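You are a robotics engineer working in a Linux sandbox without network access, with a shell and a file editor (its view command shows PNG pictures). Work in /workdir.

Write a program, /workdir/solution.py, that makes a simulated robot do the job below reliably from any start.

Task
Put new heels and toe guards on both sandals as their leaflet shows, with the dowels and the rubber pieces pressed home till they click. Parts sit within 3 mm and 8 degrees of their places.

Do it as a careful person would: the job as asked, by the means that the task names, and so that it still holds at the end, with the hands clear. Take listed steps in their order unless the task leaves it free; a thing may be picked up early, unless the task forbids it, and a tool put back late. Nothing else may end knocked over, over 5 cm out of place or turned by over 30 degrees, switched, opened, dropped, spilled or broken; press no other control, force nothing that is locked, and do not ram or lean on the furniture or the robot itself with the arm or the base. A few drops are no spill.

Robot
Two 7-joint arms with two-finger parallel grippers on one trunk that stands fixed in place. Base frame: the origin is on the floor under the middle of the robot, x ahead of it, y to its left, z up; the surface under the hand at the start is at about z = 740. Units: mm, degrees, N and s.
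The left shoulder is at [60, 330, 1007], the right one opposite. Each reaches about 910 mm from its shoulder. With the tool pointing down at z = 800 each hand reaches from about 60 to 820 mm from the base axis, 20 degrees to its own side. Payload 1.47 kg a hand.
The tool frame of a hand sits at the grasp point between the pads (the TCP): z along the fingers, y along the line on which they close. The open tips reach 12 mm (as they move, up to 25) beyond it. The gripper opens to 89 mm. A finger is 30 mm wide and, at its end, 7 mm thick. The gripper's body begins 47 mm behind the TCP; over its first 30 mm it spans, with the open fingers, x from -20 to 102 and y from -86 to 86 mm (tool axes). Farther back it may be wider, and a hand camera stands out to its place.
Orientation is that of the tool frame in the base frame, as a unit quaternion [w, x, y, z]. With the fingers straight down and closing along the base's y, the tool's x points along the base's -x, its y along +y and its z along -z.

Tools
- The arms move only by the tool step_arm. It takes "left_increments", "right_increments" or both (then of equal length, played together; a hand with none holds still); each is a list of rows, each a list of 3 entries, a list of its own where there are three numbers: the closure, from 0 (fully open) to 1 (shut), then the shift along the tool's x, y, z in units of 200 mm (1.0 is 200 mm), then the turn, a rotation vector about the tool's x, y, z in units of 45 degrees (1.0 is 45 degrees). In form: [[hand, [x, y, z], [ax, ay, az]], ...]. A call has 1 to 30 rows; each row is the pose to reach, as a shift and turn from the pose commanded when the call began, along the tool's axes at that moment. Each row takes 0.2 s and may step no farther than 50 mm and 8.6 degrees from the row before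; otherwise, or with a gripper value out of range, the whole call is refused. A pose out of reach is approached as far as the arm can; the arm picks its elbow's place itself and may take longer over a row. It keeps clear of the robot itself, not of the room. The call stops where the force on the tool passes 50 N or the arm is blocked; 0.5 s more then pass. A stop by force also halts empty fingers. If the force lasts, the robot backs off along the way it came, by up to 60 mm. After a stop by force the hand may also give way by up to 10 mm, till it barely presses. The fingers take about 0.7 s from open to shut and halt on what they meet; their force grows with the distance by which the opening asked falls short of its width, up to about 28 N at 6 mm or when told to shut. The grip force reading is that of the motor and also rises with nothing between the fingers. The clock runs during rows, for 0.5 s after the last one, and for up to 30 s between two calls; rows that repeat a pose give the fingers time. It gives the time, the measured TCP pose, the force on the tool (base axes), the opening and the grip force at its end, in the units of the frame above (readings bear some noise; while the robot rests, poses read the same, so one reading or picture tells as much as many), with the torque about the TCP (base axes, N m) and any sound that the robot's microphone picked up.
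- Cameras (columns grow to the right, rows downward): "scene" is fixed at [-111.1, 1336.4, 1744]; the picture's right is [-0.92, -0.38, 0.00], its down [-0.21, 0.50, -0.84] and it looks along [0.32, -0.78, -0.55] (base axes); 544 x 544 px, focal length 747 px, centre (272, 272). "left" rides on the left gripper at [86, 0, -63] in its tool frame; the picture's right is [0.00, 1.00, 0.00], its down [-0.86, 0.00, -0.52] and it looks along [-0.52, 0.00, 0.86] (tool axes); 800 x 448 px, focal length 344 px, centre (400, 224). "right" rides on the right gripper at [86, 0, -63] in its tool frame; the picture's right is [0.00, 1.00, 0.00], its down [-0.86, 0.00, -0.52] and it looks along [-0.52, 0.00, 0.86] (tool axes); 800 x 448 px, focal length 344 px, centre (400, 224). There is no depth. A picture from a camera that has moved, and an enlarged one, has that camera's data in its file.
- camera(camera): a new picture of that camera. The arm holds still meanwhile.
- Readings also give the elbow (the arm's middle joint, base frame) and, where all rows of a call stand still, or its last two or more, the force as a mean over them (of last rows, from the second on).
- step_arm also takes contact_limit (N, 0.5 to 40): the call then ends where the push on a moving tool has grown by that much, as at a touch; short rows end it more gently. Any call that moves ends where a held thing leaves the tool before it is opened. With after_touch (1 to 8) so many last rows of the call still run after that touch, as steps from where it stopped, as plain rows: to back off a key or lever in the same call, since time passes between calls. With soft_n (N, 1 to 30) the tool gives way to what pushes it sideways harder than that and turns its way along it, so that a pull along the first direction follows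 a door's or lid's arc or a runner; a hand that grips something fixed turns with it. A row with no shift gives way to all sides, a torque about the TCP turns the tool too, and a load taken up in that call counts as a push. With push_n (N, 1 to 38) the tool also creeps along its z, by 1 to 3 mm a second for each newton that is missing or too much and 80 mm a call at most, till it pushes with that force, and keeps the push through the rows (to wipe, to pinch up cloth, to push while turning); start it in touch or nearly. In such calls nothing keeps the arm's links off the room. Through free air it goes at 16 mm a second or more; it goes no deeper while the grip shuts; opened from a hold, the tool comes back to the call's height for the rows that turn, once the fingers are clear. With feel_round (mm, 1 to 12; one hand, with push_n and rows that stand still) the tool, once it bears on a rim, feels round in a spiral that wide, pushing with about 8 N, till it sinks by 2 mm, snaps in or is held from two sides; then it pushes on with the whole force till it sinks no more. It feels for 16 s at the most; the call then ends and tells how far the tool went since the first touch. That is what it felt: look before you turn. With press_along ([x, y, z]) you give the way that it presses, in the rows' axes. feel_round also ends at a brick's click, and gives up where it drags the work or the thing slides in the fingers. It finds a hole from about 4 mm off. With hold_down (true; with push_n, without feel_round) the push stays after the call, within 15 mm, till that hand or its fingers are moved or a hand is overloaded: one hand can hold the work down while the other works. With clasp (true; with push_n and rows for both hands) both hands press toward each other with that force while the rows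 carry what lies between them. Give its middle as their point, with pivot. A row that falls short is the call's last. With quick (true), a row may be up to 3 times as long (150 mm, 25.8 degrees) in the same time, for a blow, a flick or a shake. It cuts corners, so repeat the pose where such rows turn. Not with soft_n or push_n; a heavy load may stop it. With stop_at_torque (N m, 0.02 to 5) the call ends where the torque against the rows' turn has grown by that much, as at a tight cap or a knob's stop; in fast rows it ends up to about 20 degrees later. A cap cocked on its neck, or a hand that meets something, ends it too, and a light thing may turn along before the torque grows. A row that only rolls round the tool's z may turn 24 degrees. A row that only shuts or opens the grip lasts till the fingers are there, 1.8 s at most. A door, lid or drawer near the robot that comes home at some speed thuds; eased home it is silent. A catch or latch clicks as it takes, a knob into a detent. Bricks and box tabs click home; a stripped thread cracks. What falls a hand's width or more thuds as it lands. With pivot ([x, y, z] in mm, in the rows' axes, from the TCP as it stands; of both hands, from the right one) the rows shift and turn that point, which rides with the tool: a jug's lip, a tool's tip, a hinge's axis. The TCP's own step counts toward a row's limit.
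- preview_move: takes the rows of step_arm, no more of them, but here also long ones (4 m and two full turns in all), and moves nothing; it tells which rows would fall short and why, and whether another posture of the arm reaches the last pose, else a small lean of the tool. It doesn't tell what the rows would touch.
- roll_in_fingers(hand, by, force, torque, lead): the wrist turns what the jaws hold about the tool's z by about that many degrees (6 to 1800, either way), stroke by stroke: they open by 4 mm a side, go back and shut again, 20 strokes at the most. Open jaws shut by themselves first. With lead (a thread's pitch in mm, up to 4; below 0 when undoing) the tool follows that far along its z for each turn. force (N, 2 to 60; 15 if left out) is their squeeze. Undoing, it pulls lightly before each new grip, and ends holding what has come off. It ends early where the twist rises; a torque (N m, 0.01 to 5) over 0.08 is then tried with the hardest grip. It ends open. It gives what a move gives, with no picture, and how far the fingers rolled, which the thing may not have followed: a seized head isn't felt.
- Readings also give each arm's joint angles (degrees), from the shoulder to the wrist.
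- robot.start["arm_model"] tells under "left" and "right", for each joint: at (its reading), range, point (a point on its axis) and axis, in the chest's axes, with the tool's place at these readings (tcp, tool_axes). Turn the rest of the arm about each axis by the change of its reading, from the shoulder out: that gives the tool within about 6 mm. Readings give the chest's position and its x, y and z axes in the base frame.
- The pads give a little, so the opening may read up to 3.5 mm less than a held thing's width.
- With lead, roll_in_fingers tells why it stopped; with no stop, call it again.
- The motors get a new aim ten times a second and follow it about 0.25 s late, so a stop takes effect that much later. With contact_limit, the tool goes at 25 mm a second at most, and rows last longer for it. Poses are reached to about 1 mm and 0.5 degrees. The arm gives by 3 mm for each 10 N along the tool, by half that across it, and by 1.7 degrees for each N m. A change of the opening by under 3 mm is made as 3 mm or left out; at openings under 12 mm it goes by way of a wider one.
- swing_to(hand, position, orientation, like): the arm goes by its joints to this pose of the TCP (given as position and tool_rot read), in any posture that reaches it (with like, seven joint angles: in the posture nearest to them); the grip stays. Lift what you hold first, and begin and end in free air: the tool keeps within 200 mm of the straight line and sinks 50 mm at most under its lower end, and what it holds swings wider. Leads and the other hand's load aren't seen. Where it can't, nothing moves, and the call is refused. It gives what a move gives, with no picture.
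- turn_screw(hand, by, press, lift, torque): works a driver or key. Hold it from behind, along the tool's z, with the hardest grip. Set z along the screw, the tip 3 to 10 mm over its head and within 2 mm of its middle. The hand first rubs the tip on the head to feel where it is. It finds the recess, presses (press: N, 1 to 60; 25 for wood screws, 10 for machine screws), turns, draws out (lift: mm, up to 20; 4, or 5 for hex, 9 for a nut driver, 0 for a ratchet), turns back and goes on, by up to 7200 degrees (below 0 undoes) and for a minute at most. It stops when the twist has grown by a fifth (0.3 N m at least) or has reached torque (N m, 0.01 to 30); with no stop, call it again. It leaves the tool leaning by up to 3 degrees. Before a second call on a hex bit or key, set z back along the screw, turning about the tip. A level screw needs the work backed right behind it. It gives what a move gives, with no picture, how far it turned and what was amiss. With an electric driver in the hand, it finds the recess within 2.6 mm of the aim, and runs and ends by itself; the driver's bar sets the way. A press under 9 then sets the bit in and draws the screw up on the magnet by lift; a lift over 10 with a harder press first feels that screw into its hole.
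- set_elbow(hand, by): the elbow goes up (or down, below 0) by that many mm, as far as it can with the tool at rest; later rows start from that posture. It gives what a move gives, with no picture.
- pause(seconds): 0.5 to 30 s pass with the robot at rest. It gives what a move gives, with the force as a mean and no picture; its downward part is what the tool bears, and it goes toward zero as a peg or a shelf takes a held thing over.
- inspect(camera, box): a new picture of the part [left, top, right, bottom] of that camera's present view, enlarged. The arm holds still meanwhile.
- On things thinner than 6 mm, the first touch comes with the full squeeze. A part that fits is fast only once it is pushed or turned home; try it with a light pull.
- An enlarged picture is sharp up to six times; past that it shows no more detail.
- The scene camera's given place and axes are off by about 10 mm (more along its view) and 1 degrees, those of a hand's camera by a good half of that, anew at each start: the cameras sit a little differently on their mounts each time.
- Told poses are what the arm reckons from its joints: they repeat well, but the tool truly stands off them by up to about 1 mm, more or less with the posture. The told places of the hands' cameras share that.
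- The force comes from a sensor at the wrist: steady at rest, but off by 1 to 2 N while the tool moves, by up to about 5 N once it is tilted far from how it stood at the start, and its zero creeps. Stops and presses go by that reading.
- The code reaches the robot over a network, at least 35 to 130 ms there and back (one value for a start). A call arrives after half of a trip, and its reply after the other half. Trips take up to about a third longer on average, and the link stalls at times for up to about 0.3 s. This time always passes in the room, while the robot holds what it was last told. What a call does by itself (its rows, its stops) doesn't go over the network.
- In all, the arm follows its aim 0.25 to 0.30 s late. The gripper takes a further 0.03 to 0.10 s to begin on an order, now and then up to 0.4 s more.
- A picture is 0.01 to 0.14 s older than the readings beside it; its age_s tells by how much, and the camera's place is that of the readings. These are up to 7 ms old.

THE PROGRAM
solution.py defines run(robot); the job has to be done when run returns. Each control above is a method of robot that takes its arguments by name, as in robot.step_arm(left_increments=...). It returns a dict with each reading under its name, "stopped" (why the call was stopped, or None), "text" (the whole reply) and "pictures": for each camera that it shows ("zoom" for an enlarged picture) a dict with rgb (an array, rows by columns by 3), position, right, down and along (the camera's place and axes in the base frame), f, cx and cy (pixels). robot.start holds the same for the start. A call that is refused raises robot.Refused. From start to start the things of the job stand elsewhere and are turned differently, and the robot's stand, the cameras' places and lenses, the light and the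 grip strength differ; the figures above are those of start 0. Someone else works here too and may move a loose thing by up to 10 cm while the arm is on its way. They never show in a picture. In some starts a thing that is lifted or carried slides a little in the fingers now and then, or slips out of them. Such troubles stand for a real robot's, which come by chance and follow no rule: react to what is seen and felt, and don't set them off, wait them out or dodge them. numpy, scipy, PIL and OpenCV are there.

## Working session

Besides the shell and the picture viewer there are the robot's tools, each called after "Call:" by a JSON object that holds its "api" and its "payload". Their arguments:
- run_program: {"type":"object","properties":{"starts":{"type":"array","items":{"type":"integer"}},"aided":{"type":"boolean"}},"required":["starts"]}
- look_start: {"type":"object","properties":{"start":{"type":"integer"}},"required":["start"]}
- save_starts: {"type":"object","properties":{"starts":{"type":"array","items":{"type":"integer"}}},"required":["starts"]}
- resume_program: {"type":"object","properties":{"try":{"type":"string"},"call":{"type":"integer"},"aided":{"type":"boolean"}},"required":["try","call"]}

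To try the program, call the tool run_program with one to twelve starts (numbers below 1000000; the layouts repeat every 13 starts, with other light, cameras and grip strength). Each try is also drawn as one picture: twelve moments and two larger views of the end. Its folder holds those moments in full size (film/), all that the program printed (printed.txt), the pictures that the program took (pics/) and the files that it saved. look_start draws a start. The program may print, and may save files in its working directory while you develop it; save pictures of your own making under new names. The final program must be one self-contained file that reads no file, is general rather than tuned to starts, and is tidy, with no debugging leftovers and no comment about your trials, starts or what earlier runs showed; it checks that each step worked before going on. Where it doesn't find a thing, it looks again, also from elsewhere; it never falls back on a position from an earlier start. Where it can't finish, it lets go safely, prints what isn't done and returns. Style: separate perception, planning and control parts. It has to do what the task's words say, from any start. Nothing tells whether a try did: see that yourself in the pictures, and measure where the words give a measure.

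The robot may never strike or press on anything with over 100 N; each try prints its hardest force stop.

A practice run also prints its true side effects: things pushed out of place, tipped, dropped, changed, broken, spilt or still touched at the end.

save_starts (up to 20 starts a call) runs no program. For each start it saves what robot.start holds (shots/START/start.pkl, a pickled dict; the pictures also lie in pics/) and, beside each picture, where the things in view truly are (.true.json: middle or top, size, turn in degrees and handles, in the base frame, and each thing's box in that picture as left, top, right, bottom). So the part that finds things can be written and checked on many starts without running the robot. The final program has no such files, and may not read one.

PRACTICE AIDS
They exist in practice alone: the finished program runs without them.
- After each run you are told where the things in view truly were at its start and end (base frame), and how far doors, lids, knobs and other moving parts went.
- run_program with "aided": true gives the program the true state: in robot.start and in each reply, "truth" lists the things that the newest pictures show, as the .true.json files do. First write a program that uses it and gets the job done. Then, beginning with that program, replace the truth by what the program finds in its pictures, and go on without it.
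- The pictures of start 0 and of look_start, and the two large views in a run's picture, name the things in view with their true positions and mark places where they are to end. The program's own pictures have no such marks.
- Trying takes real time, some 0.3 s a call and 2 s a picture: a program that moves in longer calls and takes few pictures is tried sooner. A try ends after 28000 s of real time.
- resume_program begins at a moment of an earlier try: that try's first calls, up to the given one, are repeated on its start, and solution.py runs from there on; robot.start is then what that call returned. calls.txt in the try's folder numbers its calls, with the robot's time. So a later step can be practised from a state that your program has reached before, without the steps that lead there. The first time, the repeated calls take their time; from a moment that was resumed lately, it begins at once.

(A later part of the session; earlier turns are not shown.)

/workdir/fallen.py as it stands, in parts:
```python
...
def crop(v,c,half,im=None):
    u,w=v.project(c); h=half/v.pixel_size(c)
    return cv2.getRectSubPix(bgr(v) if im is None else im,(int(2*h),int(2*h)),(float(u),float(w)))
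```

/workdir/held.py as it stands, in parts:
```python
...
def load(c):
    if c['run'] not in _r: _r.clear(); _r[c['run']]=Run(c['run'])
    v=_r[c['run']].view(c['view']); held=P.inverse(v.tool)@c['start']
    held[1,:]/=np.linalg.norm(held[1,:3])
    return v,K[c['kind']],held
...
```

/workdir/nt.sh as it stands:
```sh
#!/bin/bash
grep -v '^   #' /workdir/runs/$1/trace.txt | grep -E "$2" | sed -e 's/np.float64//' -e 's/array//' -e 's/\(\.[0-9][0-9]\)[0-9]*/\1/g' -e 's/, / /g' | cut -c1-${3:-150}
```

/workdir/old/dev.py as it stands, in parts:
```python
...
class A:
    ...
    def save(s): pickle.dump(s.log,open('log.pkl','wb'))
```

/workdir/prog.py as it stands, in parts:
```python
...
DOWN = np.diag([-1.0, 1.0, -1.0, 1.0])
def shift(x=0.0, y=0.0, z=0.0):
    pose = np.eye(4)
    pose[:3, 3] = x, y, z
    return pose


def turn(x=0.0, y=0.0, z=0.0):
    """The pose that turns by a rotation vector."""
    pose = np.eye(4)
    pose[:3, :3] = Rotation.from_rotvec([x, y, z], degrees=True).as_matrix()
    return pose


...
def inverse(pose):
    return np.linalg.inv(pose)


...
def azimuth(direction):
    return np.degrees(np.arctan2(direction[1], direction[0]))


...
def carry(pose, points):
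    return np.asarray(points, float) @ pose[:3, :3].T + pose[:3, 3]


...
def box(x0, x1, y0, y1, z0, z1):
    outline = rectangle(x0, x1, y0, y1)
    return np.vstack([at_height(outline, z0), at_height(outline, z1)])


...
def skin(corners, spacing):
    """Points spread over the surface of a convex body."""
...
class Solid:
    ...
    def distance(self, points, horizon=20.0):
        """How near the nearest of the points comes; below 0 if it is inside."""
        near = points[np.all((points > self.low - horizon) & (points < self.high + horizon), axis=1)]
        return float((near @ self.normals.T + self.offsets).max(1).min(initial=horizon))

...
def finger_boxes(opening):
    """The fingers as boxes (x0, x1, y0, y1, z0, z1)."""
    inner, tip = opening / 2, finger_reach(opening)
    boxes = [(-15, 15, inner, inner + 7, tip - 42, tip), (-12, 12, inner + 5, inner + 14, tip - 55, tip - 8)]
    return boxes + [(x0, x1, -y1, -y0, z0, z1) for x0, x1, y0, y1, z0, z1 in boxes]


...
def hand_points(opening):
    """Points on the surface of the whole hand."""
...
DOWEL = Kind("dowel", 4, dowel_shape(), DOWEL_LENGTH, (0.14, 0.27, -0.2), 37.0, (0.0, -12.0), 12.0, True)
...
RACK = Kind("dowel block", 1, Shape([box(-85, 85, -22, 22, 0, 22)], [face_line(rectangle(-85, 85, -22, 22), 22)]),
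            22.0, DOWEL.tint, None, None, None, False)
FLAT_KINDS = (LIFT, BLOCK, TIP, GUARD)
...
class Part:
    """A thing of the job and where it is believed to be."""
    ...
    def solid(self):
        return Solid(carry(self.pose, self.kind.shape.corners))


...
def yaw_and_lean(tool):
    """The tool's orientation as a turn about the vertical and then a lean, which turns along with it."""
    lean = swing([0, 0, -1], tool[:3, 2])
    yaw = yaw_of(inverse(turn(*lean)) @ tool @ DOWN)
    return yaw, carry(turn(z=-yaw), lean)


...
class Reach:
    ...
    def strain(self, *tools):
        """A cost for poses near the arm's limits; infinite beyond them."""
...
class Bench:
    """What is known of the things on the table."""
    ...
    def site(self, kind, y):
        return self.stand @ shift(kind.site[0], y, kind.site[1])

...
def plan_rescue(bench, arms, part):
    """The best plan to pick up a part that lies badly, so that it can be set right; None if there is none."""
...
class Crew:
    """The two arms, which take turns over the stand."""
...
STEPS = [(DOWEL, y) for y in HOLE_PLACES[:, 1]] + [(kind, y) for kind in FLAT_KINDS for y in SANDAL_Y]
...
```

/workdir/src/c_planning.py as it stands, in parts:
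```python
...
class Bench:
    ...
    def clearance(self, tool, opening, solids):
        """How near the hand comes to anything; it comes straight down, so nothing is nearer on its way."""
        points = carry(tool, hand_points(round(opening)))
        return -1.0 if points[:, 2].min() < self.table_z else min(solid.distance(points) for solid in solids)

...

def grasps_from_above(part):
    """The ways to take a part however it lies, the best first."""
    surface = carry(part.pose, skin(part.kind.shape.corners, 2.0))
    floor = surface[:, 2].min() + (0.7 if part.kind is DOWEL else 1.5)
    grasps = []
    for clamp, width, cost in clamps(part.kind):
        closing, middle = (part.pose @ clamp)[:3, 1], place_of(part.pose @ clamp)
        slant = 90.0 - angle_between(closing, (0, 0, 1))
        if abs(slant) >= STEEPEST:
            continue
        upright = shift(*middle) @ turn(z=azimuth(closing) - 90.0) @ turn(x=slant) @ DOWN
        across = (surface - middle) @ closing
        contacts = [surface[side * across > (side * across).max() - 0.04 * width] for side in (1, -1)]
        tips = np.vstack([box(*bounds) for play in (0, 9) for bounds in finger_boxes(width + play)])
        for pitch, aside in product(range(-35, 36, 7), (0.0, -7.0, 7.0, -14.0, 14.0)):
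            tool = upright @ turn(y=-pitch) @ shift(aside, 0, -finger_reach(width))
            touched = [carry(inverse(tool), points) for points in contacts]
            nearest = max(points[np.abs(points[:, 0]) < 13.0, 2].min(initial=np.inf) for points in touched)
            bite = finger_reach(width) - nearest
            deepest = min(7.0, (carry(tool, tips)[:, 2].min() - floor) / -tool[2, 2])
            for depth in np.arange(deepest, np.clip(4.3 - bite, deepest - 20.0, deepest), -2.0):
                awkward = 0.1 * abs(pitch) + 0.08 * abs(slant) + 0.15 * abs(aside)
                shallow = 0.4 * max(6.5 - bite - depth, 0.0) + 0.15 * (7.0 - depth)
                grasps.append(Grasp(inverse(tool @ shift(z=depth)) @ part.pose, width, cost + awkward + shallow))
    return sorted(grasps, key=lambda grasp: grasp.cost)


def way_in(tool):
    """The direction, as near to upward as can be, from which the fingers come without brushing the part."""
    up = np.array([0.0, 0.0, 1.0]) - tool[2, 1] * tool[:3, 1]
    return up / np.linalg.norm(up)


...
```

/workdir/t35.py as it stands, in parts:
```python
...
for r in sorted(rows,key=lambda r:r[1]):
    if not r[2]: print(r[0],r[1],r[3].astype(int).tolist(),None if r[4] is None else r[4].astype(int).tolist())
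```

```bash
cd /workdir; nproc; free -g | head -2; python3 - <<'E'
from PIL import Image
import glob
a=Image.open('runs/028_start302/pics/160_left.png').crop((150,120,600,400)).resize((900,560),Image.LANCZOS)
b=Image.open('runs/028_start302/pics/000_scene.png'); print(b.size)
import numpy as np
a=Image.fromarray(np.uint8(255*(np.array(a)/255.)**0.55))
W=Image.new('RGB',(1500,560)); W.paste(a,(0,0)); W.paste(b,(920,0)); W.save('/tmp/o.png')
E
sed -n 1,30p src/b_perception.py | head -5; grep -n "^def \|^class " src/b_perception.py
```

```text
2
               total        used        free      shared  buff/cache   available
Mem:               3           0           3           0           0           3
(544, 544)

# =============================================================================
# Perception
# =============================================================================

10:class View:
72:def sample(image, pixels):
81:def edge_field(rgb):
92:def plane_field(view, plane):
100:def scan_plane(view, shape, z, area, yaws, cell=1.0):
125:def best_matches(scores, xs, ys, yaws, count, apart):
134:def match_poses(view, shape, poses):
147:def edge_offsets(view, pixels, normals, reach, spread):
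166:def visible_edges(view, shape, pose):
177:def fit_shape(views, shape, pose, freedom, reach=3.0, axes=None):
214:def edge_weight(views, kind, pose):
226:def find_stand(view, table_z):
242:def find_holes(view, stand, leeway):
262:def calibrate(sightings, stand):
284:def find_leaflet(views, stand):
291:def is_blue(colours):
295:def find_tape(view, stand):
303:def tint_of(view, kind, pose):
319:def has_colour(view, kind, pose):
325:def best_fit(view, shape, poses, freedom, reach):
329:def refit_loose(view, kind, pose):
335:def fit_either_way(view, kind, pose):
343:def find_loose(view, kind, table_z, area, screens):
357:def fit_standing_dowel(view, pose, hidden, leeway):
365:def find_dowels(view, rack):
370:def fit_held(view, kind, held):
397:def fit_hole(view, site):
404:def fit_pins(view, site):
410:def fit_on_site(view, kind, site):
420:def top_of(dowel):
430:def outline_bank(shape):
456:def likeness(view, kind, table_points):
468:def repose(kind, ups):
474:def scan_tile(view, kind, colour, middle, count):
500:def credit(view, kind, colour, pose):
512:def fit_freely(views, kind, pose, leeway, tilt=10.0):
518:def fit_level(views, kind, pose):
527:def spot_fallen(view, kind, tiles, table_points):
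538:def fit_fallen(views, kind, middle, table_points):
```

View /tmp/o.png

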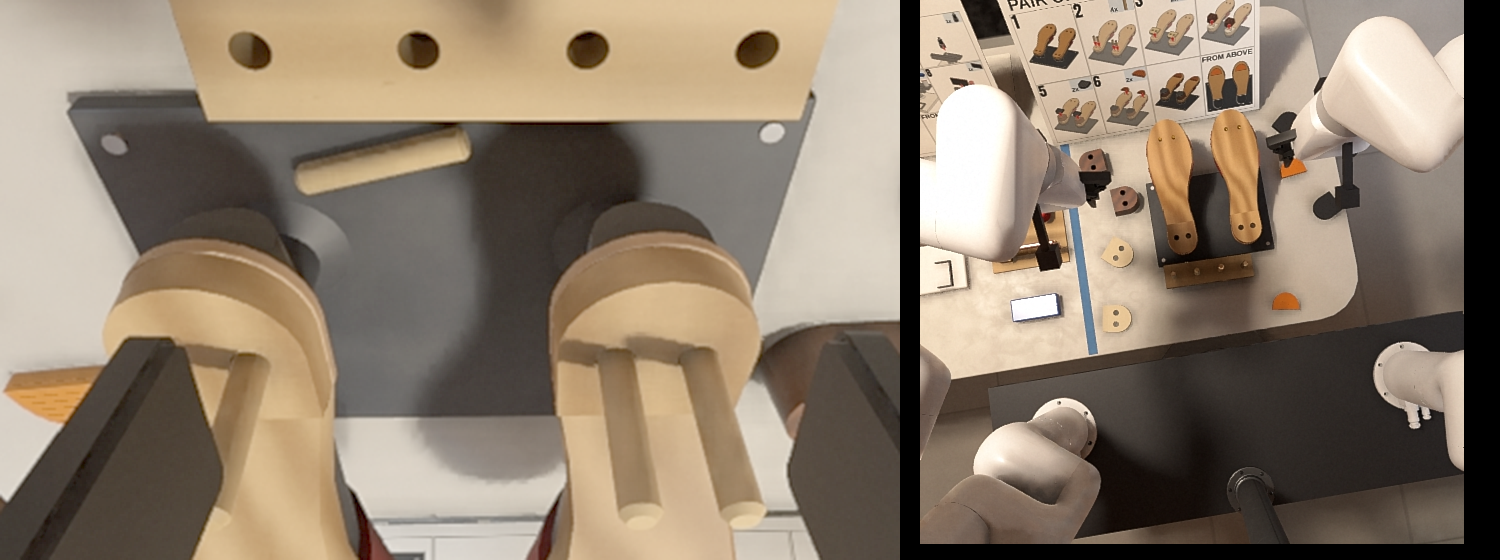

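```bash
cd /workdir; cat > mc.py <<'E'
import sys,pickle,types,time,numpy as np
sys.path.insert(0,'/workdir')
import prog as P
from prog import *
P.note=lambda *a:None
np.set_printoptions(precision=1,suppress=True,linewidth=200)
def world(kind,rack_x=-64,stand=(380,-10),stage=None):
    st=pickle.load(open('/workdir/shots/3/start.pkl','rb'))
    robot=types.SimpleNamespace(start=st)
    crew=Crew(robot)
    b=Bench(shift(*stand,815)); b.tape=290
    b.leaflet=b.stand@shift(215,0,-75)
    k=[i for i,s in enumerate(STEPS) if s[0] is kind][-1] if stage is None else stage
    b.fitted=[Part(kk,b.site(kk,y)) for kk,y in STEPS[:k]]
    b.loose=[Part(RACK,b.stand@shift(rack_x,20,-75)@turn(z=90))]
    return b,crew.arms
def lying(b,kind,x,y,yaw,flip=False):
    pose=turn(z=yaw)@(turn(y=90) if kind is DOWEL else turn(x=180*flip))
    m=carry(pose,kind.shape.middle); pose=shift(x-m[0],y-m[1])@pose
    pose=shift(z=-67-carry(pose,kind.shape.corners)[:,2].min())@pose
    return Part(kind,b.stand@pose)
def feasible(b,part):
    pts=carry(inverse(b.stand)@part.pose,skin(part.kind.shape.corners,4.0))
    if min(np.hypot(pts[:,0]-8,pts[:,1]-y).min() for y in (60,-60))<20: return False
    return b.loose[0].solid.distance(carry(b.stand,pts))>0
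def samples(kind,n,seed=0):
    rng=np.random.default_rng(seed); out=[]
    while len(out)<n:
        rack=rng.uniform(-150,-63); b,arms=world(kind,rack)
        x,y=rng.normal(-10,45),rng.normal(0,60)
        if not(-38<x<128 and abs(y)<112): continue
        part=lying(b,kind,x,y,rng.uniform(0,360),rng.uniform()<.5)
        if feasible(b,part): b.loose.append(part); out.append((b,arms,part))
    return out
def desc(b,part):
    m=carry(inverse(b.stand),part.middle); a=azimuth(part.pose[:3,2 if part.kind is DOWEL else 0])
    return 'x %4.0f y %4.0f yaw %4.0f rack %4.0f'%(m[0],m[1],a%180 if part.kind is DOWEL else a,b.loose[0].pose[0,3]-b.stand[0,3])
if __name__=='__main__':
    kind={k.name.split()[-1]:k for k in (DOWEL,)+FLAT_KINDS}[sys.argv[1]]
    ok=0;S=samples(kind,int(sys.argv[2]))
    for b,arms,part in S:
        t=time.time(); plan=plan_rescue(b,arms,part); ok+=plan is not None
        print(desc(b,part),None if plan is None else (round(plan.cost,1),yaw_and_lean(part.pose@inverse(plan.held))),'%.0fs'%(time.time()-t),flush=True)
    print(ok,len(S))
E
(timeout 550 python3 mc.py dowel 30 > /tmp/d.txt &  timeout 550 python3 mc.py lift 24 > /tmp/l.txt; wait); cut -c1-110 /tmp/d.txt /tmp/l.txt | sed 's/np.float64//g; s/array//'
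```

```text
x  -24 y   25 yaw  152 rack  -75 None 1s
x   25 y   16 yaw  140 rack  -98 None 1s
x   71 y   79 yaw  103 rack  -96 None 1s
x   48 y  -45 yaw  168 rack -140 None 1s
x  -29 y  -44 yaw   54 rack  -75 None 1s
x  -36 y  -80 yaw   84 rack  -73 ((3.3), ((83.6542510701494), ([0., 0., 0.]))) 1s
x  -36 y    7 yaw   93 rack -148 ((2.4), ((-87.13763915168593), ([0., 0., 0.]))) 1s
x    5 y   25 yaw  148 rack  -76 None 1s
x    4 y   -6 yaw  155 rack  -75 None 1s
x  -23 y  -32 yaw   97 rack  -65 None 1s
x   -6 y  -89 yaw  178 rack  -73 None 1s
x  -21 y  -12 yaw   77 rack -128 ((3.4), ((-102.73732680428898), ([-0., -0.,  0.]))) 
x   39 y   -3 yaw   98 rack  -65 None 1s
x  -36 y  -28 yaw   62 rack  -99 None 1s
x  -31 y   10 yaw   23 rack -144 ((4.2), ((22.642379443789686), ([ -0., -14.,   0.]))
x   16 y  -12 yaw  150 rack -109 None 1s
x   44 y   95 yaw  176 rack -133 None 1s
x   48 y  -21 yaw  149 rack  -79 None 1s
x   -1 y  -23 yaw  178 rack  -77 None 1s
x   -1 y   -2 yaw   31 rack -108 None 1s
x   28 y  -40 yaw  107 rack  -81 None 1s
x  -26 y   -0 yaw   88 rack -140 ((2.2), ((87.97706148506362), ([-0.,  0.,  0.]))) 1s
x  -27 y  -13 yaw   25 rack  -89 ((9.8), ((25.446522909419706), ([ -0., -35.,   0.]))
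x  -11 y   -9 yaw   32 rack -116 None 1s
x    3 y  -91 yaw   21 rack  -81 None 1s
x  -25 y   19 yaw   40 rack  -88 None 2s
x    3 y  -15 yaw   32 rack  -64 None 1s
x    7 y  101 yaw  144 rack -138 ((4.6), ((-35.60108636777878), ([0., 0., 0.]))) 1s
x   33 y  -23 yaw   84 rack -141 None 1s
x    6 y  -24 yaw   15 rack -119 None 1s
7 30
x   71 y   79 yaw  -77 rack  -96 None 3s
x  -36 y    7 yaw  -87 rack -148 ((2.9), ((-87.13763915168593), ([0., 0., 0.]))) 0s
x    4 y   -6 yaw  155 rack  -75 None 3s
x   39 y   -3 yaw  -82 rack  -65 None 3s
x  -36 y  -28 yaw -118 rack  -99 None 3s
x  -31 y   10 yaw   23 rack -144 ((6.4), ((87.64237944378971), ([0., 0., 0.]))) 2s
x   44 y   95 yaw   -4 rack -133 None 3s
x   48 y  -21 yaw  -31 rack  -79 None 3s
x   -1 y   -2 yaw   31 rack -108 None 2s
x  -26 y   -0 yaw  -92 rack -140 ((4.0), ((87.97706148506362), ([0., 0., 0.]))) 0s
x  -27 y  -13 yaw -155 rack  -89 None 3s
x  -11 y   -9 yaw -148 rack -116 ((7.1), ((-88.18316060548267), ([-0., -7.,  0.]))) 2
x  -25 y   19 yaw -140 rack  -88 None 3s
x  -32 y  -12 yaw  -22 rack -113 ((6.2), ((117.64583910895611), ([0., 0., 0.]))) 2s
x   62 y  -66 yaw   95 rack -150 None 3s
x   -3 y    3 yaw  128 rack  -82 None 3s
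x   78 y  -54 yaw  -10 rack  -90 None 2s
x   48 y  -32 yaw  140 rack -100 None 3s
x  -23 y  -21 yaw  130 rack -115 ((5.0), ((99.94971329820622), ([0., 0., 0.]))) 0s
x   58 y   10 yaw -117 rack -104 None 2s
x   69 y  -29 yaw  138 rack -103 None 3s
x    3 y   -1 yaw   66 rack -112 None 3s
x  -23 y    9 yaw  156 rack -100 ((5.8), ((-113.79915923402467), ([-0., -7.,  0.]))) 
x   55 y   38 yaw   53 rack -106 None 3s
7 24
```

```bash
cd /workdir; cat > mc2.py <<'E'
import mc,sys,re
from mc import *
src=open('src/c_planning.py').read()
f=src[src.index('def grasps_from_above'):src.index('def way_in')]
exec(f.replace('range(-35, 36, 7)','range(-63, 64, 7)'),vars(P))
if 'B' in sys.argv[3]:
    old=P.clamps
    def clamps(kind):
        c=old(kind)
        if kind is DOWEL:
            c+=[(shift(z=28)@turn(x=s),56.0,2.0) for s in (90,-90)]
            c+=[(shift(z=28+along)@turn(z=yaw),10.0,3.0) for along in (-22,22) for yaw in range(0,360,15)]
        return c
    P.clamps=clamps
kind={k.name.split()[-1]:k for k in (DOWEL,)+FLAT_KINDS}[sys.argv[1]]
ok=0;S=samples(kind,int(sys.argv[2]))
for b,arms,part in S:
    t=time.time(); plan=plan_rescue(b,arms,part); ok+=plan is not None
    print(desc(b,part),None if plan is None else (round(plan.cost,1),plan.width,yaw_and_lean(part.pose@inverse(plan.held))),'%.0fs'%(time.time()-t),flush=True)
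print(ok,len(S))
E
(timeout 550 python3 mc2.py dowel 30 B > /tmp/d.txt &  timeout 550 python3 mc2.py lift 24 A > /tmp/l.txt; wait); cat /tmp/d.txt /tmp/l.txt | sed 's/np.float64//g; s/array//; s/\(\.[0-9]\)[0-9]*/\1/g'
```

```text
x  -24 y   25 yaw  152 rack  -75 None 3s
x   25 y   16 yaw  140 rack  -98 None 3s
x   71 y   79 yaw  103 rack  -96 None 3s
x   48 y  -45 yaw  168 rack -140 None 3s
x  -29 y  -44 yaw   54 rack  -75 None 3s
x  -36 y  -80 yaw   84 rack  -73 ((3.3), 10.0, ((83.6), ([0., 0., 0.]))) 1s
x  -36 y    7 yaw   93 rack -148 ((2.4), 10.0, ((-87.1), ([0., 0., 0.]))) 1s
x    5 y   25 yaw  148 rack  -76 None 3s
x    4 y   -6 yaw  155 rack  -75 None 3s
x  -23 y  -32 yaw   97 rack  -65 None 3s
x   -6 y  -89 yaw  178 rack  -73 None 4s
x  -21 y  -12 yaw   77 rack -128 ((3.4), 10.0, ((-102.7), ([-0., -0.,  0.]))) 1s
x   39 y   -3 yaw   98 rack  -65 None 3s
x  -36 y  -28 yaw   62 rack  -99 None 11s
x  -31 y   10 yaw   23 rack -144 ((4.2), 10.0, ((22.6), ([ -0., -14.,   0.]))) 1s
x   16 y  -12 yaw  150 rack -109 None 3s
x   44 y   95 yaw  176 rack -133 None 3s
x   48 y  -21 yaw  149 rack  -79 None 3s
x   -1 y  -23 yaw  178 rack  -77 None 3s
x   -1 y   -2 yaw   31 rack -108 None 3s
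x   28 y  -40 yaw  107 rack  -81 None 3s
x  -26 y   -0 yaw   88 rack -140 ((2.2), 10.0, ((87.9), ([-0.,  0.,  0.]))) 1s
x  -27 y  -13 yaw   25 rack  -89 ((9.8), 10.0, ((25.4), ([ -0., -35.,   0.]))) 3s
x  -11 y   -9 yaw   32 rack -116 None 3s
x    3 y  -91 yaw   21 rack  -81 ((9.3), 10.0, ((20.7), ([0., 0., 0.]))) 2s
x  -25 y   19 yaw   40 rack  -88 ((10.2), 10.0, ((-139.9), ([-0., 63.,  0.]))) 3s
x    3 y  -15 yaw   32 rack  -64 None 3s
x    7 y  101 yaw  144 rack -138 ((4.6), 10.0, ((-35.6), ([0., 0., 0.]))) 1s
x   33 y  -23 yaw   84 rack -141 None 3s
x    6 y  -24 yaw   15 rack -119 None 3s
9 30
x   71 y   79 yaw  -77 rack  -96 None 3s
x  -36 y    7 yaw  -87 rack -148 ((2.9), (53.2), ((-87.1), ([0., 0., 0.]))) 0s
x    4 y   -6 yaw  155 rack  -75 None 3s
x   39 y   -3 yaw  -82 rack  -65 None 3s
x  -36 y  -28 yaw -118 rack  -99 ((10.0), (56.2), ((152.1), ([ 0., 56.,  0.]))) 3s
x  -31 y   10 yaw   23 rack -144 ((6.4), (64.0), ((87.6), ([0., 0., 0.]))) 2s
x   44 y   95 yaw   -4 rack -133 None 3s
x   48 y  -21 yaw  -31 rack  -79 None 4s
x   -1 y   -2 yaw   31 rack -108 None 3s
x  -26 y   -0 yaw  -92 rack -140 ((4.0), (53.2), ((87.9), ([0., 0., 0.]))) 0s
x  -27 y  -13 yaw -155 rack  -89 None 3s
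x  -11 y   -9 yaw -148 rack -116 ((7.1), (64.8), ((-88.1), ([-0., -7.,  0.]))) 2s
x  -25 y   19 yaw -140 rack  -88 None 3s
x  -32 y  -12 yaw  -22 rack -113 ((6.2), (64.8), ((117.6), ([0., 0., 0.]))) 2s
x   62 y  -66 yaw   95 rack -150 None 3s
x   -3 y    3 yaw  128 rack  -82 None 3s
x   78 y  -54 yaw  -10 rack  -90 None 3s
x   48 y  -32 yaw  140 rack -100 None 3s
x  -23 y  -21 yaw  130 rack -115 ((5.0), (63.0), ((99.9), ([0., 0., 0.]))) 1s
x   58 y   10 yaw -117 rack -104 None 3s
x   69 y  -29 yaw  138 rack -103 None 3s
x    3 y   -1 yaw   66 rack -112 None 4s
x  -23 y    9 yaw  156 rack -100 ((5.8), (56.2), ((-113.7), ([-0., -7.,  0.]))) 1s
x   55 y   38 yaw   53 rack -106 None 4s
8 24
```

```bash
cd /workdir; cat > mc3.py <<'E'
from mc import *
kind={k.name.split()[-1]:k for k in (DOWEL,)+FLAT_KINDS}[sys.argv[1]]
b,arms=world(kind,-70)
solids=b.solids()
tips=np.vstack([box(*q) for q in finger_boxes(0)])
ors=[]
for yaw in range(0,360,15):
    for lx in range(-60,61,10):
        for ly in range(-60,61,10):
            if np.hypot(lx,ly)<=65: ors.append((np.hypot(lx,ly),yaw,lx,ly,turn(lx,ly,0)@turn(z=yaw)@DOWN))
ors.sort(key=lambda o:o[0])
hp=hand_points(0)
coarse=hp[np.unique(np.floor(hp/14),axis=0,return_index=True)[1]]
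print(len(hp),len(coarse),len(ors))
for x in range(-30,121,15):
    line=[]
    for y in (0,10,20,95,110):
        found=None
        for lean,yaw,lx,ly,R in ors:
            c=carry(R,tips); low=c[c[:,2]<c[:,2].min()+.5].mean(0)
            tool=b.stand@shift(*(np.array([x,y,-67+float(sys.argv[2])])-low))@R
            pts=carry(tool,coarse)
            if pts[:,2].min()<745 or any(s.distance(pts)<2 for s in solids[1:]): continue
            pts=carry(tool,hp)
            if all(s.distance(pts)>=2 for s in solids[1:]) and min(a.reach.strain(tool) for a in arms)<np.inf: found=(yaw,lx,ly); break
        line.append('%18s'%(found,))
    print('%4d'%x,*line,flush=True)
E
(timeout 570 python3 mc3.py lift 8 > /tmp/d.txt &  timeout 570 python3 mc3.py tip 10 > /tmp/l.txt; wait); cat /tmp/d.txt /tmp/l.txt
```

```text
6198 746 3288
 -30         (75, 0, 0)         (45, 0, 0)         (45, 0, 0)       (120, 10, 0)         (90, 0, 0)
 -15         (60, 0, 0)         (60, 0, 0)        (45, 0, 10)       (105, 0, 10)         (75, 0, 0)
   0         (60, 0, 0)         (60, 0, 0)       (255, 0, 10)       (75, 0, -10)        (105, 0, 0)
  15      (60, 10, -10)        (255, 0, 0)      (285, 0, -10)       (75, 0, -10)        (105, 0, 0)
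  30     (90, -10, -40)     (90, -10, -40)      (285, 0, -20)     (60, -20, -40)       (285, 0, 10)
  45               None               None               None     (60, -20, -40)       (285, 0, 10)
  60               None               None               None               None       (285, 0, 10)
  75               None               None               None               None     (165, -30, 10)
  90               None               None               None               None     (165, -40, 20)
 105               None               None               None               None               None
 120               None               None               None               None               None
6198 746 3288
 -30       (75, 0, -10)       (30, 0, -20)     (75, -10, -20)     (45, -30, -10)        (285, 0, 0)
 -15       (75, 0, -20)      (285, 0, -20)     (75, -10, -30)     (60, -20, -40)       (75, 0, -20)
   0       (75, 0, -30)      (285, 0, -30)     (285, 10, -50)     (60, -20, -40)      (255, 0, -10)
  15       (75, 0, -40)      (285, 0, -40)     (285, 10, -50)     (60, -20, -40)       (285, 0, 10)
  30               None               None               None     (60, -20, -40)    (240, -10, -20)
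  45               None               None               None    (240, -20, -40)     (15, -20, -10)
  60               None               None               None               None     (300, -10, 20)
  75               None               None               None               None     (300, -10, 20)
  90               None               None               None               None     (165, -40, 20)
 105               None               None               None               None               None
 120               None               None               None               None               None
```

```bash
cd /workdir; cat > mc4.py <<'E'
import mc,sys,re
from mc import *
src=open('src/c_planning.py').read()
f=src[src.index('def grasps_from_above'):src.index('def way_in')]
exec(f.replace('range(-35, 36, 7)','range(-56, 57, 7)'),vars(P))
def clamps(kind):
    c=[(shift(z=28)@turn(x=s),56.0,2.0) for s in (90,-90)]
    c+=[(shift(z=28+along)@turn(z=yaw),10.0,0.1*abs(15-abs(along))) for along in (-22,22,-15,15,-8,8,0) for yaw in range(0,360,15)]
    return c
P.clamps=clamps
kind=DOWEL
ok=0;S=samples(kind,30)[int(sys.argv[1])::2]
for b,arms,part in S:
    t=time.time(); solids=b.solids(but=part); G=P.grasps_from_above(part); best=None
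    surf=carry(part.pose,skin(kind.shape.corners,3.0))
    for skew in (0,15,-15,30,-30,45,-45,55,-55):
        for g in G:
            if g.width>20 and skew: continue
            tool=part.pose@inverse(g.held); tip=carry(tool,(0,0,24))
            ax=part.pose[:3,2]; piv=part.middle+ax*np.clip(np.dot(tip-part.middle,ax),-28,28)
            tool=shift(*piv)@turn(z=skew)@shift(*-piv)@tool
            loc=carry(inverse(tool),surf); loc=loc[abs(loc[:,0])<17]
            if not len(loc): continue
            opening=2*abs(loc[:,1]).max()+7
            if opening>80 or min(a.reach.strain(tool) for a in arms)==np.inf: continue
            if b.clearance(tool,opening,solids)>.6 and b.clearance(tool,g.width,solids)>.6 and b.clearance(shift(z=3)@tool,opening,solids)>2.5:
                best=(skew,round(opening),round(g.cost,1),yaw_and_lean(tool)); break
        if best: break
    ok+=best is not None
    print(desc(b,part),best,len(G),'%.0fs'%(time.time()-t),flush=True)
print(ok,len(S))
E
(timeout 570 python3 mc4.py 0 > /tmp/d.txt &  timeout 570 python3 mc4.py 1 > /tmp/l.txt; wait); cat /tmp/d.txt /tmp/l.txt | sed 's/np.float64//g; s/array//; s/\(\.[0-9]\)[0-9]*/\1/g'
```

```text
x  -24 y   25 yaw  152 rack  -75 None 1038 21s
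x   71 y   79 yaw  103 rack  -96 None 1038 19s
x  -29 y  -44 yaw   54 rack  -75 (45, 38, (3.7), ((98.5), ([0., 0., 0.]))) 1038 11s
x  -36 y    7 yaw   93 rack -148 (0, 17, (0.9), ((-87.1), ([0., 0., 0.]))) 1038 0s
x    4 y   -6 yaw  155 rack  -75 (-45, 53, (1.9), ((109.7), ([ 0., -7.,  0.]))) 1038 13s
x   -6 y  -89 yaw  178 rack  -73 None 1038 19s
x   39 y   -3 yaw   98 rack  -65 None 1038 18s
x  -31 y   10 yaw   23 rack -144 (0, 17, (1.4), ((22.6), ([0., 0., 0.]))) 1038 0s
x   44 y   95 yaw  176 rack -133 None 1038 18s
x   -1 y  -23 yaw  178 rack  -77 None 1038 18s
x   28 y  -40 yaw  107 rack  -81 None 1038 18s
x  -27 y  -13 yaw   25 rack  -89 (0, 17, (6.5), ((-154.5), ([-0., 35.,  0.]))) 1038 2s
x    3 y  -91 yaw   21 rack  -81 (0, 17, (3.7), ((20.7), ([0., 0., 0.]))) 1038 1s
x    3 y  -15 yaw   32 rack  -64 None 1038 18s
x   33 y  -23 yaw   84 rack -141 None 1038 18s
6 15
x   25 y   16 yaw  140 rack  -98 None 1038 21s
x   48 y  -45 yaw  168 rack -140 None 1038 19s
x  -36 y  -80 yaw   84 rack  -73 (0, 17, (1.4), ((83.6), ([0., 0., 0.]))) 1038 1s
x    5 y   25 yaw  148 rack  -76 None 1038 19s
x  -23 y  -32 yaw   97 rack  -65 None 1038 19s
x  -21 y  -12 yaw   77 rack -128 (0, 17, (1.4), ((-102.7), ([-0., -0.,  0.]))) 1038 0s
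x  -36 y  -28 yaw   62 rack  -99 (0, 63, (10.1), ((152.1), ([ 0., 56.,  0.]))) 1038 2s
x   16 y  -12 yaw  150 rack -109 (-45, 53, (2.5), ((104.5), ([ 0., -7.,  0.]))) 1038 12s
x   48 y  -21 yaw  149 rack  -79 None 1038 18s
x   -1 y   -2 yaw   31 rack -108 (45, 52, (0.9), ((76.2), ([0., 0., 0.]))) 1038 10s
x  -26 y   -0 yaw   88 rack -140 (0, 17, (0.6), ((87.9), ([-0.,  0.,  0.]))) 1038 0s
x  -11 y   -9 yaw   32 rack -116 (45, 55, (1.9), ((-103.1), ([ 0., -7.,  0.]))) 1038 10s
x  -25 y   19 yaw   40 rack  -88 (0, 17, (2.7), ((40.0), ([-0., -7.,  0.]))) 1038 1s
x    7 y  101 yaw  144 rack -138 (0, 17, (2.5), ((-35.6), ([0., 0., 0.]))) 1038 1s
x    6 y  -24 yaw   15 rack -119 None 1038 17s
9 15
```

```bash
cd /workdir; python3 - <<'E'
import json,numpy as np
from PIL import Image
j=json.load(open('runs/028_start302/pics/160_left.json')); print({k:j[k] for k in j if k!='truth'})
def bp(u,v,z):
    d=np.array(j['along'])+np.array(j['right'])*(u-j['cx'])/j['f']+np.array(j['down'])*(v-j['cy'])/j['f']; p=np.array(j['position']); return (p+d*(z-p[2])/d[2]-(380,-10,740)).round()
for u,v in [(350,245),(330,215),(290,200),(340,275),(552,235),(570,210),(610,197),(298,178),(468,143)]: print((u,v),bp(150+u/2,120+v/2,748))
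E
ls runs/028_start306/pics/*.png | wc -l; sed -n 10,72p src/b_perception.py; sed -n 368,396p src/b_perception.py; sed -n 425,556p src/b_perception.py
```

```text
{'position': [220.8, 11.2, 928.4], 'right': [0.0141, 0.9999, -0.0027], 'down': [0.7543, -0.0089, 0.6565], 'along': [0.6565, -0.0113, -0.7543], 'f': 344.1, 'cx': 400.0, 'cy': 224.0, 'age_s': 0.088}
(350, 245) [ 15. -36.   8.]
(330, 215) [  0. -41.   8.]
(290, 200) [ -7. -54.   8.]
(340, 275) [ 31. -43.   8.]
(552, 235) [11. 37.  8.]
(570, 210) [-1. 43.  8.]
(610, 197) [-7. 56.  8.]
(298, 178) [-16. -49.   8.]
(468, 143) [-30.   9.   8.]
100
class View:
    """A picture of a hand's camera, tied to the pose of the tool."""

    def __init__(self, picture, tcp, opening, mount):
        self.rgb = np.float32(picture["rgb"])
        self.focal = float(picture["f"])
        self.centre = np.array([picture["cx"], picture["cy"]], float) - 0.5
        axes = np.array([picture["right"], picture["down"], picture["along"]], float).T
        self.tool = shift(*tcp)
        self.tool[:3, :3] = Rotation.from_matrix(axes @ MOUNT[:3, :3].T).as_matrix()
        self.opening = opening
        self.camera = self.tool @ mount
        self.screens = []
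        self._field = None

    @property
    def eye(self):
        return self.camera[:3, 3]

    def project(self, points):
        rays = (np.asarray(points, float) - self.eye) @ self.camera[:3, :3]
        return self.centre + self.focal * rays[..., :2] / np.maximum(rays[..., 2:], 1.0)

    def pixel_size(self, point):
        return float(np.dot(point - self.eye, self.camera[:3, 2])) / self.focal

    def seeming_gap(self, point, other):
        """How many mm apart the two points seem to lie, at the distance of the other."""
        return np.linalg.norm(self.project(point) - self.project(other)) * self.pixel_size(other)

    def shows(self, points, margin=3.0):
        """Which points lie in the picture and are hidden neither by the fingers nor by the screens."""
        pixels = self.project(points)
        shown = np.all((pixels > margin) & (pixels < np.array(self.rgb.shape[1::-1]) - 1 - margin), axis=-1)
        to_tool = inverse(self.tool)
        eye = carry(to_tool, self.eye)
        rays = carry(to_tool, points) - eye
        rays[np.abs(rays) < 1e-6] = 1e-6
        for bounds in finger_boxes(self.opening + 1.0):
            cuts = (np.reshape(bounds, (3, 2)) - eye[:, None]) / rays[..., None]
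            enter, leave = cuts.min(-1).max(-1), cuts.max(-1).min(-1)
            shown &= ~((enter < leave) & (enter < 0.99))
        for solid in self.screens:
            shown[shown] = ~solid.hides(self.eye, points[shown])
        return shown

    def behind(self, screens):
        """The same view, with the knowledge that these solids may stand in the way."""
        view = copy(self)
        view.screens = list(screens)
        return view

    def colours(self, points):
        return sample(self.rgb, self.project(points))

    @property
    def field(self):
        if self._field is None:
            self._field = cv2.GaussianBlur(edge_field(self.rgb), (0, 0), 1.5)
        return self._field


def sample(image, pixels):


def fit_held(view, kind, held):
    """The pose, in the tool's axes, of the part in the fingers; it may have slid, or even turned, between the pads."""
    def best_slide(angle, spread):
        turned = pads @ turn(y=angle) @ inverse(pads) @ held
        slides = np.array(list(product(np.arange(-spread, spread + 0.1, 1.5), np.arange(-9.0, 10.6, 1.5))))
        poses = [hand @ shift(x, 0, z) @ turned for x, z in slides]
        return poses[int(np.argmax(match_poses(view, kind.shape, poses) - np.abs(slides) @ (0.003, 0.006)))]

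    width = np.ptp(carry(held, kind.shape.corners)[:, 1])
    squash = min(view.opening / width, 1.0) if kind in RUBBER_KINDS else 1.0
    hand = view.tool @ np.diag([1.0, squash, 1.0, 1.0])
    if kind is DOWEL:  # the pads hide its sides
        view = copy(view)
        view.opening -= 2.5
    pads = shift(z=finger_reach(view.opening) - 5.0)
    spin = 0 if kind is DOWEL else 3
    options = [(0.0, fit_shape(view, kind.shape, hand @ held, (1.5, 1.5, 0.5, 1, 1, spin), reach=2.5)),
               (0.06, fit_shape(view, kind.shape, best_slide(0.0, 21.0), (1.5, 1.5, 1.5, 1, 1, spin), reach=1.5))]
    if max(fit.support for _, fit in options) < 0.8:
        options += [(0.08 + 0.005 * abs(angle),
                     fit_shape(view, kind.shape, best_slide(angle, 12.0), (2, 2, 2, 3, 3, spin), reach=1.5))
                    for angle in range(-28, 29, 4) if angle]
    note("INHAND", [round(fit.support, 2) for _, fit in options])
    fit = max(options, key=lambda option: option[1].support - option[0])[1]
    return Fit(inverse(hand) @ fit.pose, fit.support)



CELL, TILE, SPAN = 2.5, 8, 17  # mm to a cell; cells from its middle to the rim of a tile and of an outline


@lru_cache(maxsize=None)
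def outline_bank(shape):
    """The shape's edges as they show from all sides: how it is turned in the camera's axes, and the patterns."""
    if shape is DOWEL.shape:
        sides = [turn(x=angle) for angle in (10, 20, 30, 42, 55, 70, 90)]
    else:
        rings = [(angle, int(round(18 * np.sin(np.radians(angle)))) or 1) for angle in range(0, 181, 18)]
        sides = [turn(x=angle) @ turn(z=k * 360 / count) for angle, count in rings for k in range(count)]
    turns, rows, columns, values = [], [], [], []
    for side in sides:
        pose = shift(z=250.0) @ side @ shift(*-shape.middle)
        points, directions = [part[::2] for part in shape.edges(place_of(inverse(pose)))]
        rays = carry(pose, [points, points + 0.1 * directions])
        here, there = 250.0 * (rays[..., 0] + 1j * rays[..., 1]) / rays[..., 2]
        for angle in np.arange(0.0, 360.0, 12.0):
            spin = np.exp(1j * np.radians(angle))
            spots = here * spin / CELL + SPAN * (1 + 1j)
            pattern = -np.exp(2j * np.angle((there - here) * spin)) / (len(points) + 12)
            cells = np.int32(np.rint(spots.imag) * (2 * SPAN + 1) + np.rint(spots.real))
            columns += [cells, cells + (2 * SPAN + 1) ** 2]
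            values += [pattern.real, pattern.imag]
            rows.append(np.full(2 * len(cells), len(turns)))
            turns.append(turn(z=angle) @ side)
    entries = np.float32(np.concatenate(values)), (np.concatenate(rows), np.concatenate(columns))
    return np.array(turns), sparse.csr_matrix(entries, (len(turns), 2 * (2 * SPAN + 1) ** 2))


def likeness(view, kind, table_points):
    """A picture of how far each pixel may belong to a part of this kind, in light or shade."""
    shown = table_points[view.shows(table_points)]
    table = np.median(view.colours(shown) if len(shown) > 20 else view.rgb.reshape(-1, 3), 0)
    red, green, blue = np.moveaxis(np.log((cv2.GaussianBlur(view.rgb, (0, 0), 1.0) + 8) / (table + 8)), -1, 0)
    light = (red + green + blue) / 3 - kind.tint[2]
    warmth = np.clip(-0.1 * light, 0.0, 0.1)
    odds = (((red - green - kind.tint[0] - warmth) / 0.14) ** 2 + ((green - blue - kind.tint[1] - warmth) / 0.17) ** 2
            + (light / np.where(light > 0, 0.6, 1.5)) ** 2)
    return np.float32(1.0 / (1.0 + (odds / 1.8) ** 3))


def repose(kind, ups):
    """How likely a part comes to rest with these of its directions up: the lower its middle, the likelier."""
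    corners = kind.shape.corners - kind.shape.middle
    return 1.0 - 0.007 * (-(ups @ corners.T).min(-1) - corners.max(0).min())


def scan_tile(view, kind, colour, middle, count):
    """The best matches, as (score, pose), of a part that lies in any way near the middle of a tile."""
    frame = shift(*middle) @ turn(*swing(view.camera[:3, 2], middle - view.eye)) @ placed_at(view.camera, (0, 0, 0))
    ticks = np.arange(-2 * (TILE + SPAN), 2 * (TILE + SPAN) + 1) * CELL / 2
    plane = carry(frame, grid(ticks, ticks, 0.0))
    view = view.behind([])
    like = sample(colour, view.project(plane)) * view.shows(plane)
    core = cv2.GaussianBlur(like, (0, 0), 2.0 if kind is DOWEL else 4.0)[2 * SPAN:-2 * SPAN:2, 2 * SPAN:-2 * SPAN:2]
    rows, columns = np.nonzero(core > 0.45)
    if not len(rows):
        return []
    field = plane_field(view, plane) * cv2.dilate(like, np.ones((5, 5), np.uint8))[..., None]
    field = np.float32(cv2.GaussianBlur(field, (0, 0), 1.3)[::2, ::2])
    patches = np.lib.stride_tricks.sliding_window_view(field, (2 * SPAN + 1,) * 2, (0, 1))[rows, columns]
    turns, patterns = outline_bank(kind.shape)
    scores = patterns @ np.ascontiguousarray(patches.reshape(len(rows), -1).T)
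    spots, best = scores.argmax(1), scores.max(1) * repose(kind, (frame @ turns)[:, 2, :3])
    matches = []
    for _ in range(count):
        k = best.argmax()
        x, y = CELL * (columns[spots[k]] - TILE), CELL * (rows[spots[k]] - TILE)
        matches.append((best[k], frame @ shift(x, y) @ turns[k] @ shift(*-kind.shape.middle)))
        best[np.einsum("nij,ij->n", turns, turns[k]) > 2 + 2 * np.cos(np.radians(25.0))] = -1.0
    return matches


def credit(view, kind, colour, pose):
    """How well the picture bears a part out: by its edges, also those that run the rarest way, and by its colour."""
    points, pixels, normals, share = visible_edges(view, kind.shape, pose)
    if share < 0.3:
        return 0.0
    sureness = edge_offsets(view, pixels, normals, 2.0, 1.0)[1]
    weakest = linalg.eigvalsh(normals.T @ (sureness[:, None] * normals), normals.T @ normals + 0.5 * np.eye(2))[0]
    inside = carry(pose, np.vstack([kind.shape.middle + part * (points - kind.shape.middle) for part in (0.7, 0.85)]))
    hue = sample(colour, view.project(inside)).mean()
    return float(np.sqrt(max(sureness.mean() * weakest * hue, 0.0))) * min(1.0, share / 0.7)


def fit_freely(views, kind, pose, leeway, tilt=10.0):
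    """The fit of a part that may be off in every way."""
    axes = shift(*carry(pose, kind.shape.middle))
    return fit_shape(views, kind.shape, pose, (leeway, leeway, leeway, tilt, tilt, 10), min(leeway, 3.0), axes)


def fit_level(views, kind, pose):
    """The fit of a part that rests on a level top, on one of its faces or on its side."""
    axis, middle = pose[:3, 2], carry(pose, kind.shape.middle)
    on_side = abs(axis[2]) < 0.7
    level = leaned(pose, middle, axis * ((1, 1, 0) if on_side else (0, 0, 1)))
    axes = shift(*middle) @ turn(z=azimuth(axis))
    return fit_shape(views, kind.shape, level, (3, 3, 3, 10 if on_side else 0, 0, 10), 2.5, axes)


def spot_fallen(view, kind, tiles, table_points):
    """Fits of what may be a part of this kind on the tiles, however it lies; the best first."""
    colour = likeness(view, kind, table_points)
    tiles = tiles[view.shows(tiles + (0, 0, 12.0), -20.0)]
    matches = [match for tile in tiles for match in scan_tile(view, kind, colour, tile, 2)]
    matches.sort(key=lambda match: -match[0])
    poses = [fit_freely(view, kind, pose, 5.0).pose for _, pose in matches[:60]]
    return sorted((Fit(pose, credit(view, kind, colour, pose) * repose(kind, pose[2, :3])) for pose in poses),
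                  key=lambda fit: -fit.support)


def fit_fallen(views, kind, middle, table_points):
    """The fit of a part that lies in any way near the middle, from close views from two sides."""
    def judged(pose, favour=1.0):
        support = np.mean([credit(view, kind, colour, pose) for view, colour in zip(views, colours)])
        return favour * support * edge_weight(views, kind, pose), Fit(pose, support)

    colours = [likeness(view, kind, table_points) for view in views]
    found = [(0.0, Fit(shift(*middle), 0.0))]
    for view, colour in zip(views, colours):
        ray = (middle - view.eye) / np.linalg.norm(middle - view.eye)
        for _, pose in scan_tile(view, kind, colour, middle, 10):
            pose = fit_freely(view, kind, pose, 3.0).pose
            poses = [shift(*depth * ray) @ pose for depth in np.arange(-30.0, 30.1, 2.0)]
            scores = sum(match_poses(other, kind.shape, poses) for other in views if other is not view)
            found.append(judged(fit_freely(views, kind, poses[int(np.argmax(scores))], 4.0).pose))
    for _, fit in sorted(found, key=lambda item: -item[0])[:5]:
        for pose in (fit.pose, turned_over(kind, fit.pose)):
            found += [judged(fit_freely(views, kind, pose, 2.0).pose), judged(fit_level(views, kind, pose).pose, 1.06)]
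    return max(found, key=lambda item: item[0])[1]
```

```bash
cd /workdir; sed -i 's/if not r\[2\]: print/if r[2]: print/' t35.py; python3 t35.py | sed 's/_start/ /' | awk '{printf "%s | ", $0; if (NR%2==0) print ""}'; echo; grep -l "Not done" runs/02*/printed.txt
```

```text
Counter({('heel lift', True): 14, ('heel tip', True): 13, ('toe guard', True): 12, ('heel block', True): 11, ('dowel', True): 10, ('heel lift', False): 6, ('heel block', False): 3, ('dowel', False): 2, ('toe guard', False): 1, ('heel tip', False): 1}) | 022 1 dowel [-37, 24, 206] [-124, -18, 33] | 
022 10 dowel [-102, -15, 206] [-105, -22, 33] | 022 10 dowel [-96, 10, 200] [-105, 23, 33] | 
022 7 dowel [-88, -81, 192] [-63, -108, 5] | 022 7 dowel [-99, 20, 203] [-94, 25, 33] | 
022 7 dowel [-90, 58, 206] [-70, 156, 5] | 025 11 dowel [-30, -18, 206] [-40, 44, 25] | 
025 2 dowel [-56, 33, 205] [-139, 10, 33] | 025 3 dowel [1, -38, 205] [-7, 8, 13] | 
025 8 dowel [-66, -13, 206] [-109, -72, 33] | 022 0 heel block [20, 91, 181] [-113, 261, 27] | 
022 1 heel block [-5, 109, 182] [123, 263, 19] | 022 10 heel block [153, 154, 182] [167, 144, 15] | 
022 7 heel block [56, 92, 184] [193, 227, 15] | 025 11 heel block [14, 115, 182] [89, 149, 19] | 
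025 3 heel block [182, 207, 183] [172, 241, 15] | 025 5 heel block [32, 126, 180] [17, 198, 28] | 
025 5 heel block [195, 184, 181] [185, 130, 15] | 025 6 heel block [-2, 14, 184] [-19, -3, 23] | 
025 6 heel block [-4, 158, 180] [-6, 162, 15] | 025 8 heel block [53, 182, 182] [57, 190, 15] | 
022 0 heel lift [-14, 219, 151] [-7, 216, 4] | 022 0 heel lift [-74, 186, 174] [-88, 211, 4] | 
022 1 heel lift [-19, 98, 172] [-44, 158, 4] | 022 10 heel lift [-19, 85, 173] [-91, 263, 4] | 
025 11 heel lift [-108, 236, 172] [-80, 160, 4] | 025 11 heel lift [-88, 170, 173] [-101, 205, 4] | 
025 2 heel lift [-2, 13, 172] [-85, -10, 4] | 025 3 heel lift [1, 177, 173] [1, 187, 4] | 
025 3 heel lift [-94, 152, 172] [-126, 208, 4] | 025 5 heel lift [-82, 166, 172] [-96, 192, 4] | 
025 5 heel lift [-22, 163, 172] [-24, 167, 4] | 025 6 heel lift [-69, 163, 173] [-74, 164, 4] | 
025 8 heel lift [-61, 136, 173] [-53, 257, 4] | 025 8 heel lift [-68, 135, 173] [-72, 143, 4] | 
022 0 heel tip [73, -128, 176] [186, -189, 5] | 022 1 heel tip [5, -28, 174] [182, -196, 5] | 
022 10 heel tip [112, -213, 154] [88, -199, 3] | 022 10 heel tip [130, -166, 173] [113, -172, 3] | 
022 7 heel tip [43, -46, 174] [13, -154, 5] | 025 11 heel tip [86, -180, 176] [52, -196, 6] | 
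025 2 heel tip [-30, -169, 176] [-18, -168, 5] | 025 3 heel tip [163, -144, 175] [25, -229, 5] | 
025 3 heel tip [23, 187, 174] [4, 184, 24] | 025 5 heel tip [17, -123, 176] [29, -153, 5] | 
025 6 heel tip [149, -181, 176] [162, -199, 5] | 025 6 heel tip [28, -112, 175] [74, -167, 5] | 
025 8 heel tip [191, -146, 172] [-11, 20, 19] | 022 0 toe guard [72, -38, 177] [53, -41, 96] | 
022 1 toe guard [115, -34, 179] [-53, -131, 5] | 022 1 toe guard [109, 74, 180] [111, 66, 118] | 
022 10 toe guard [-8, -194, 165] [-104, -131, 11] | 022 7 toe guard [94, -34, 178] [-141, -128, 5] | 
025 11 toe guard [-100, -153, 177] [-122, -126, 16] | 025 11 toe guard [-127, -167, 176] [-111, -151, 6] | 
025 2 toe guard [47, -207, 182] [45, -188, 5] | 025 5 toe guard [-107, -120, 176] [-104, -130, 5] | 
025 5 toe guard [86, -58, 177] [-64, -48, 17] | 025 6 toe guard [116, 19, 176] [-90, -182, 5] | 
025 8 toe guard [174, -87, 175] [68, -172, 4] | 
runs/022_start0/printed.txt
runs/022_start1/printed.txt
runs/022_start10/printed.txt
runs/022_start7/printed.txt
runs/023_start17/printed.txt
runs/025_start2/printed.txt
runs/025_start3/printed.txt
runs/025_start6/printed.txt
runs/025_start8/printed.txt
runs/027_start205/printed.txt
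runs/028_start302/printed.txt
```

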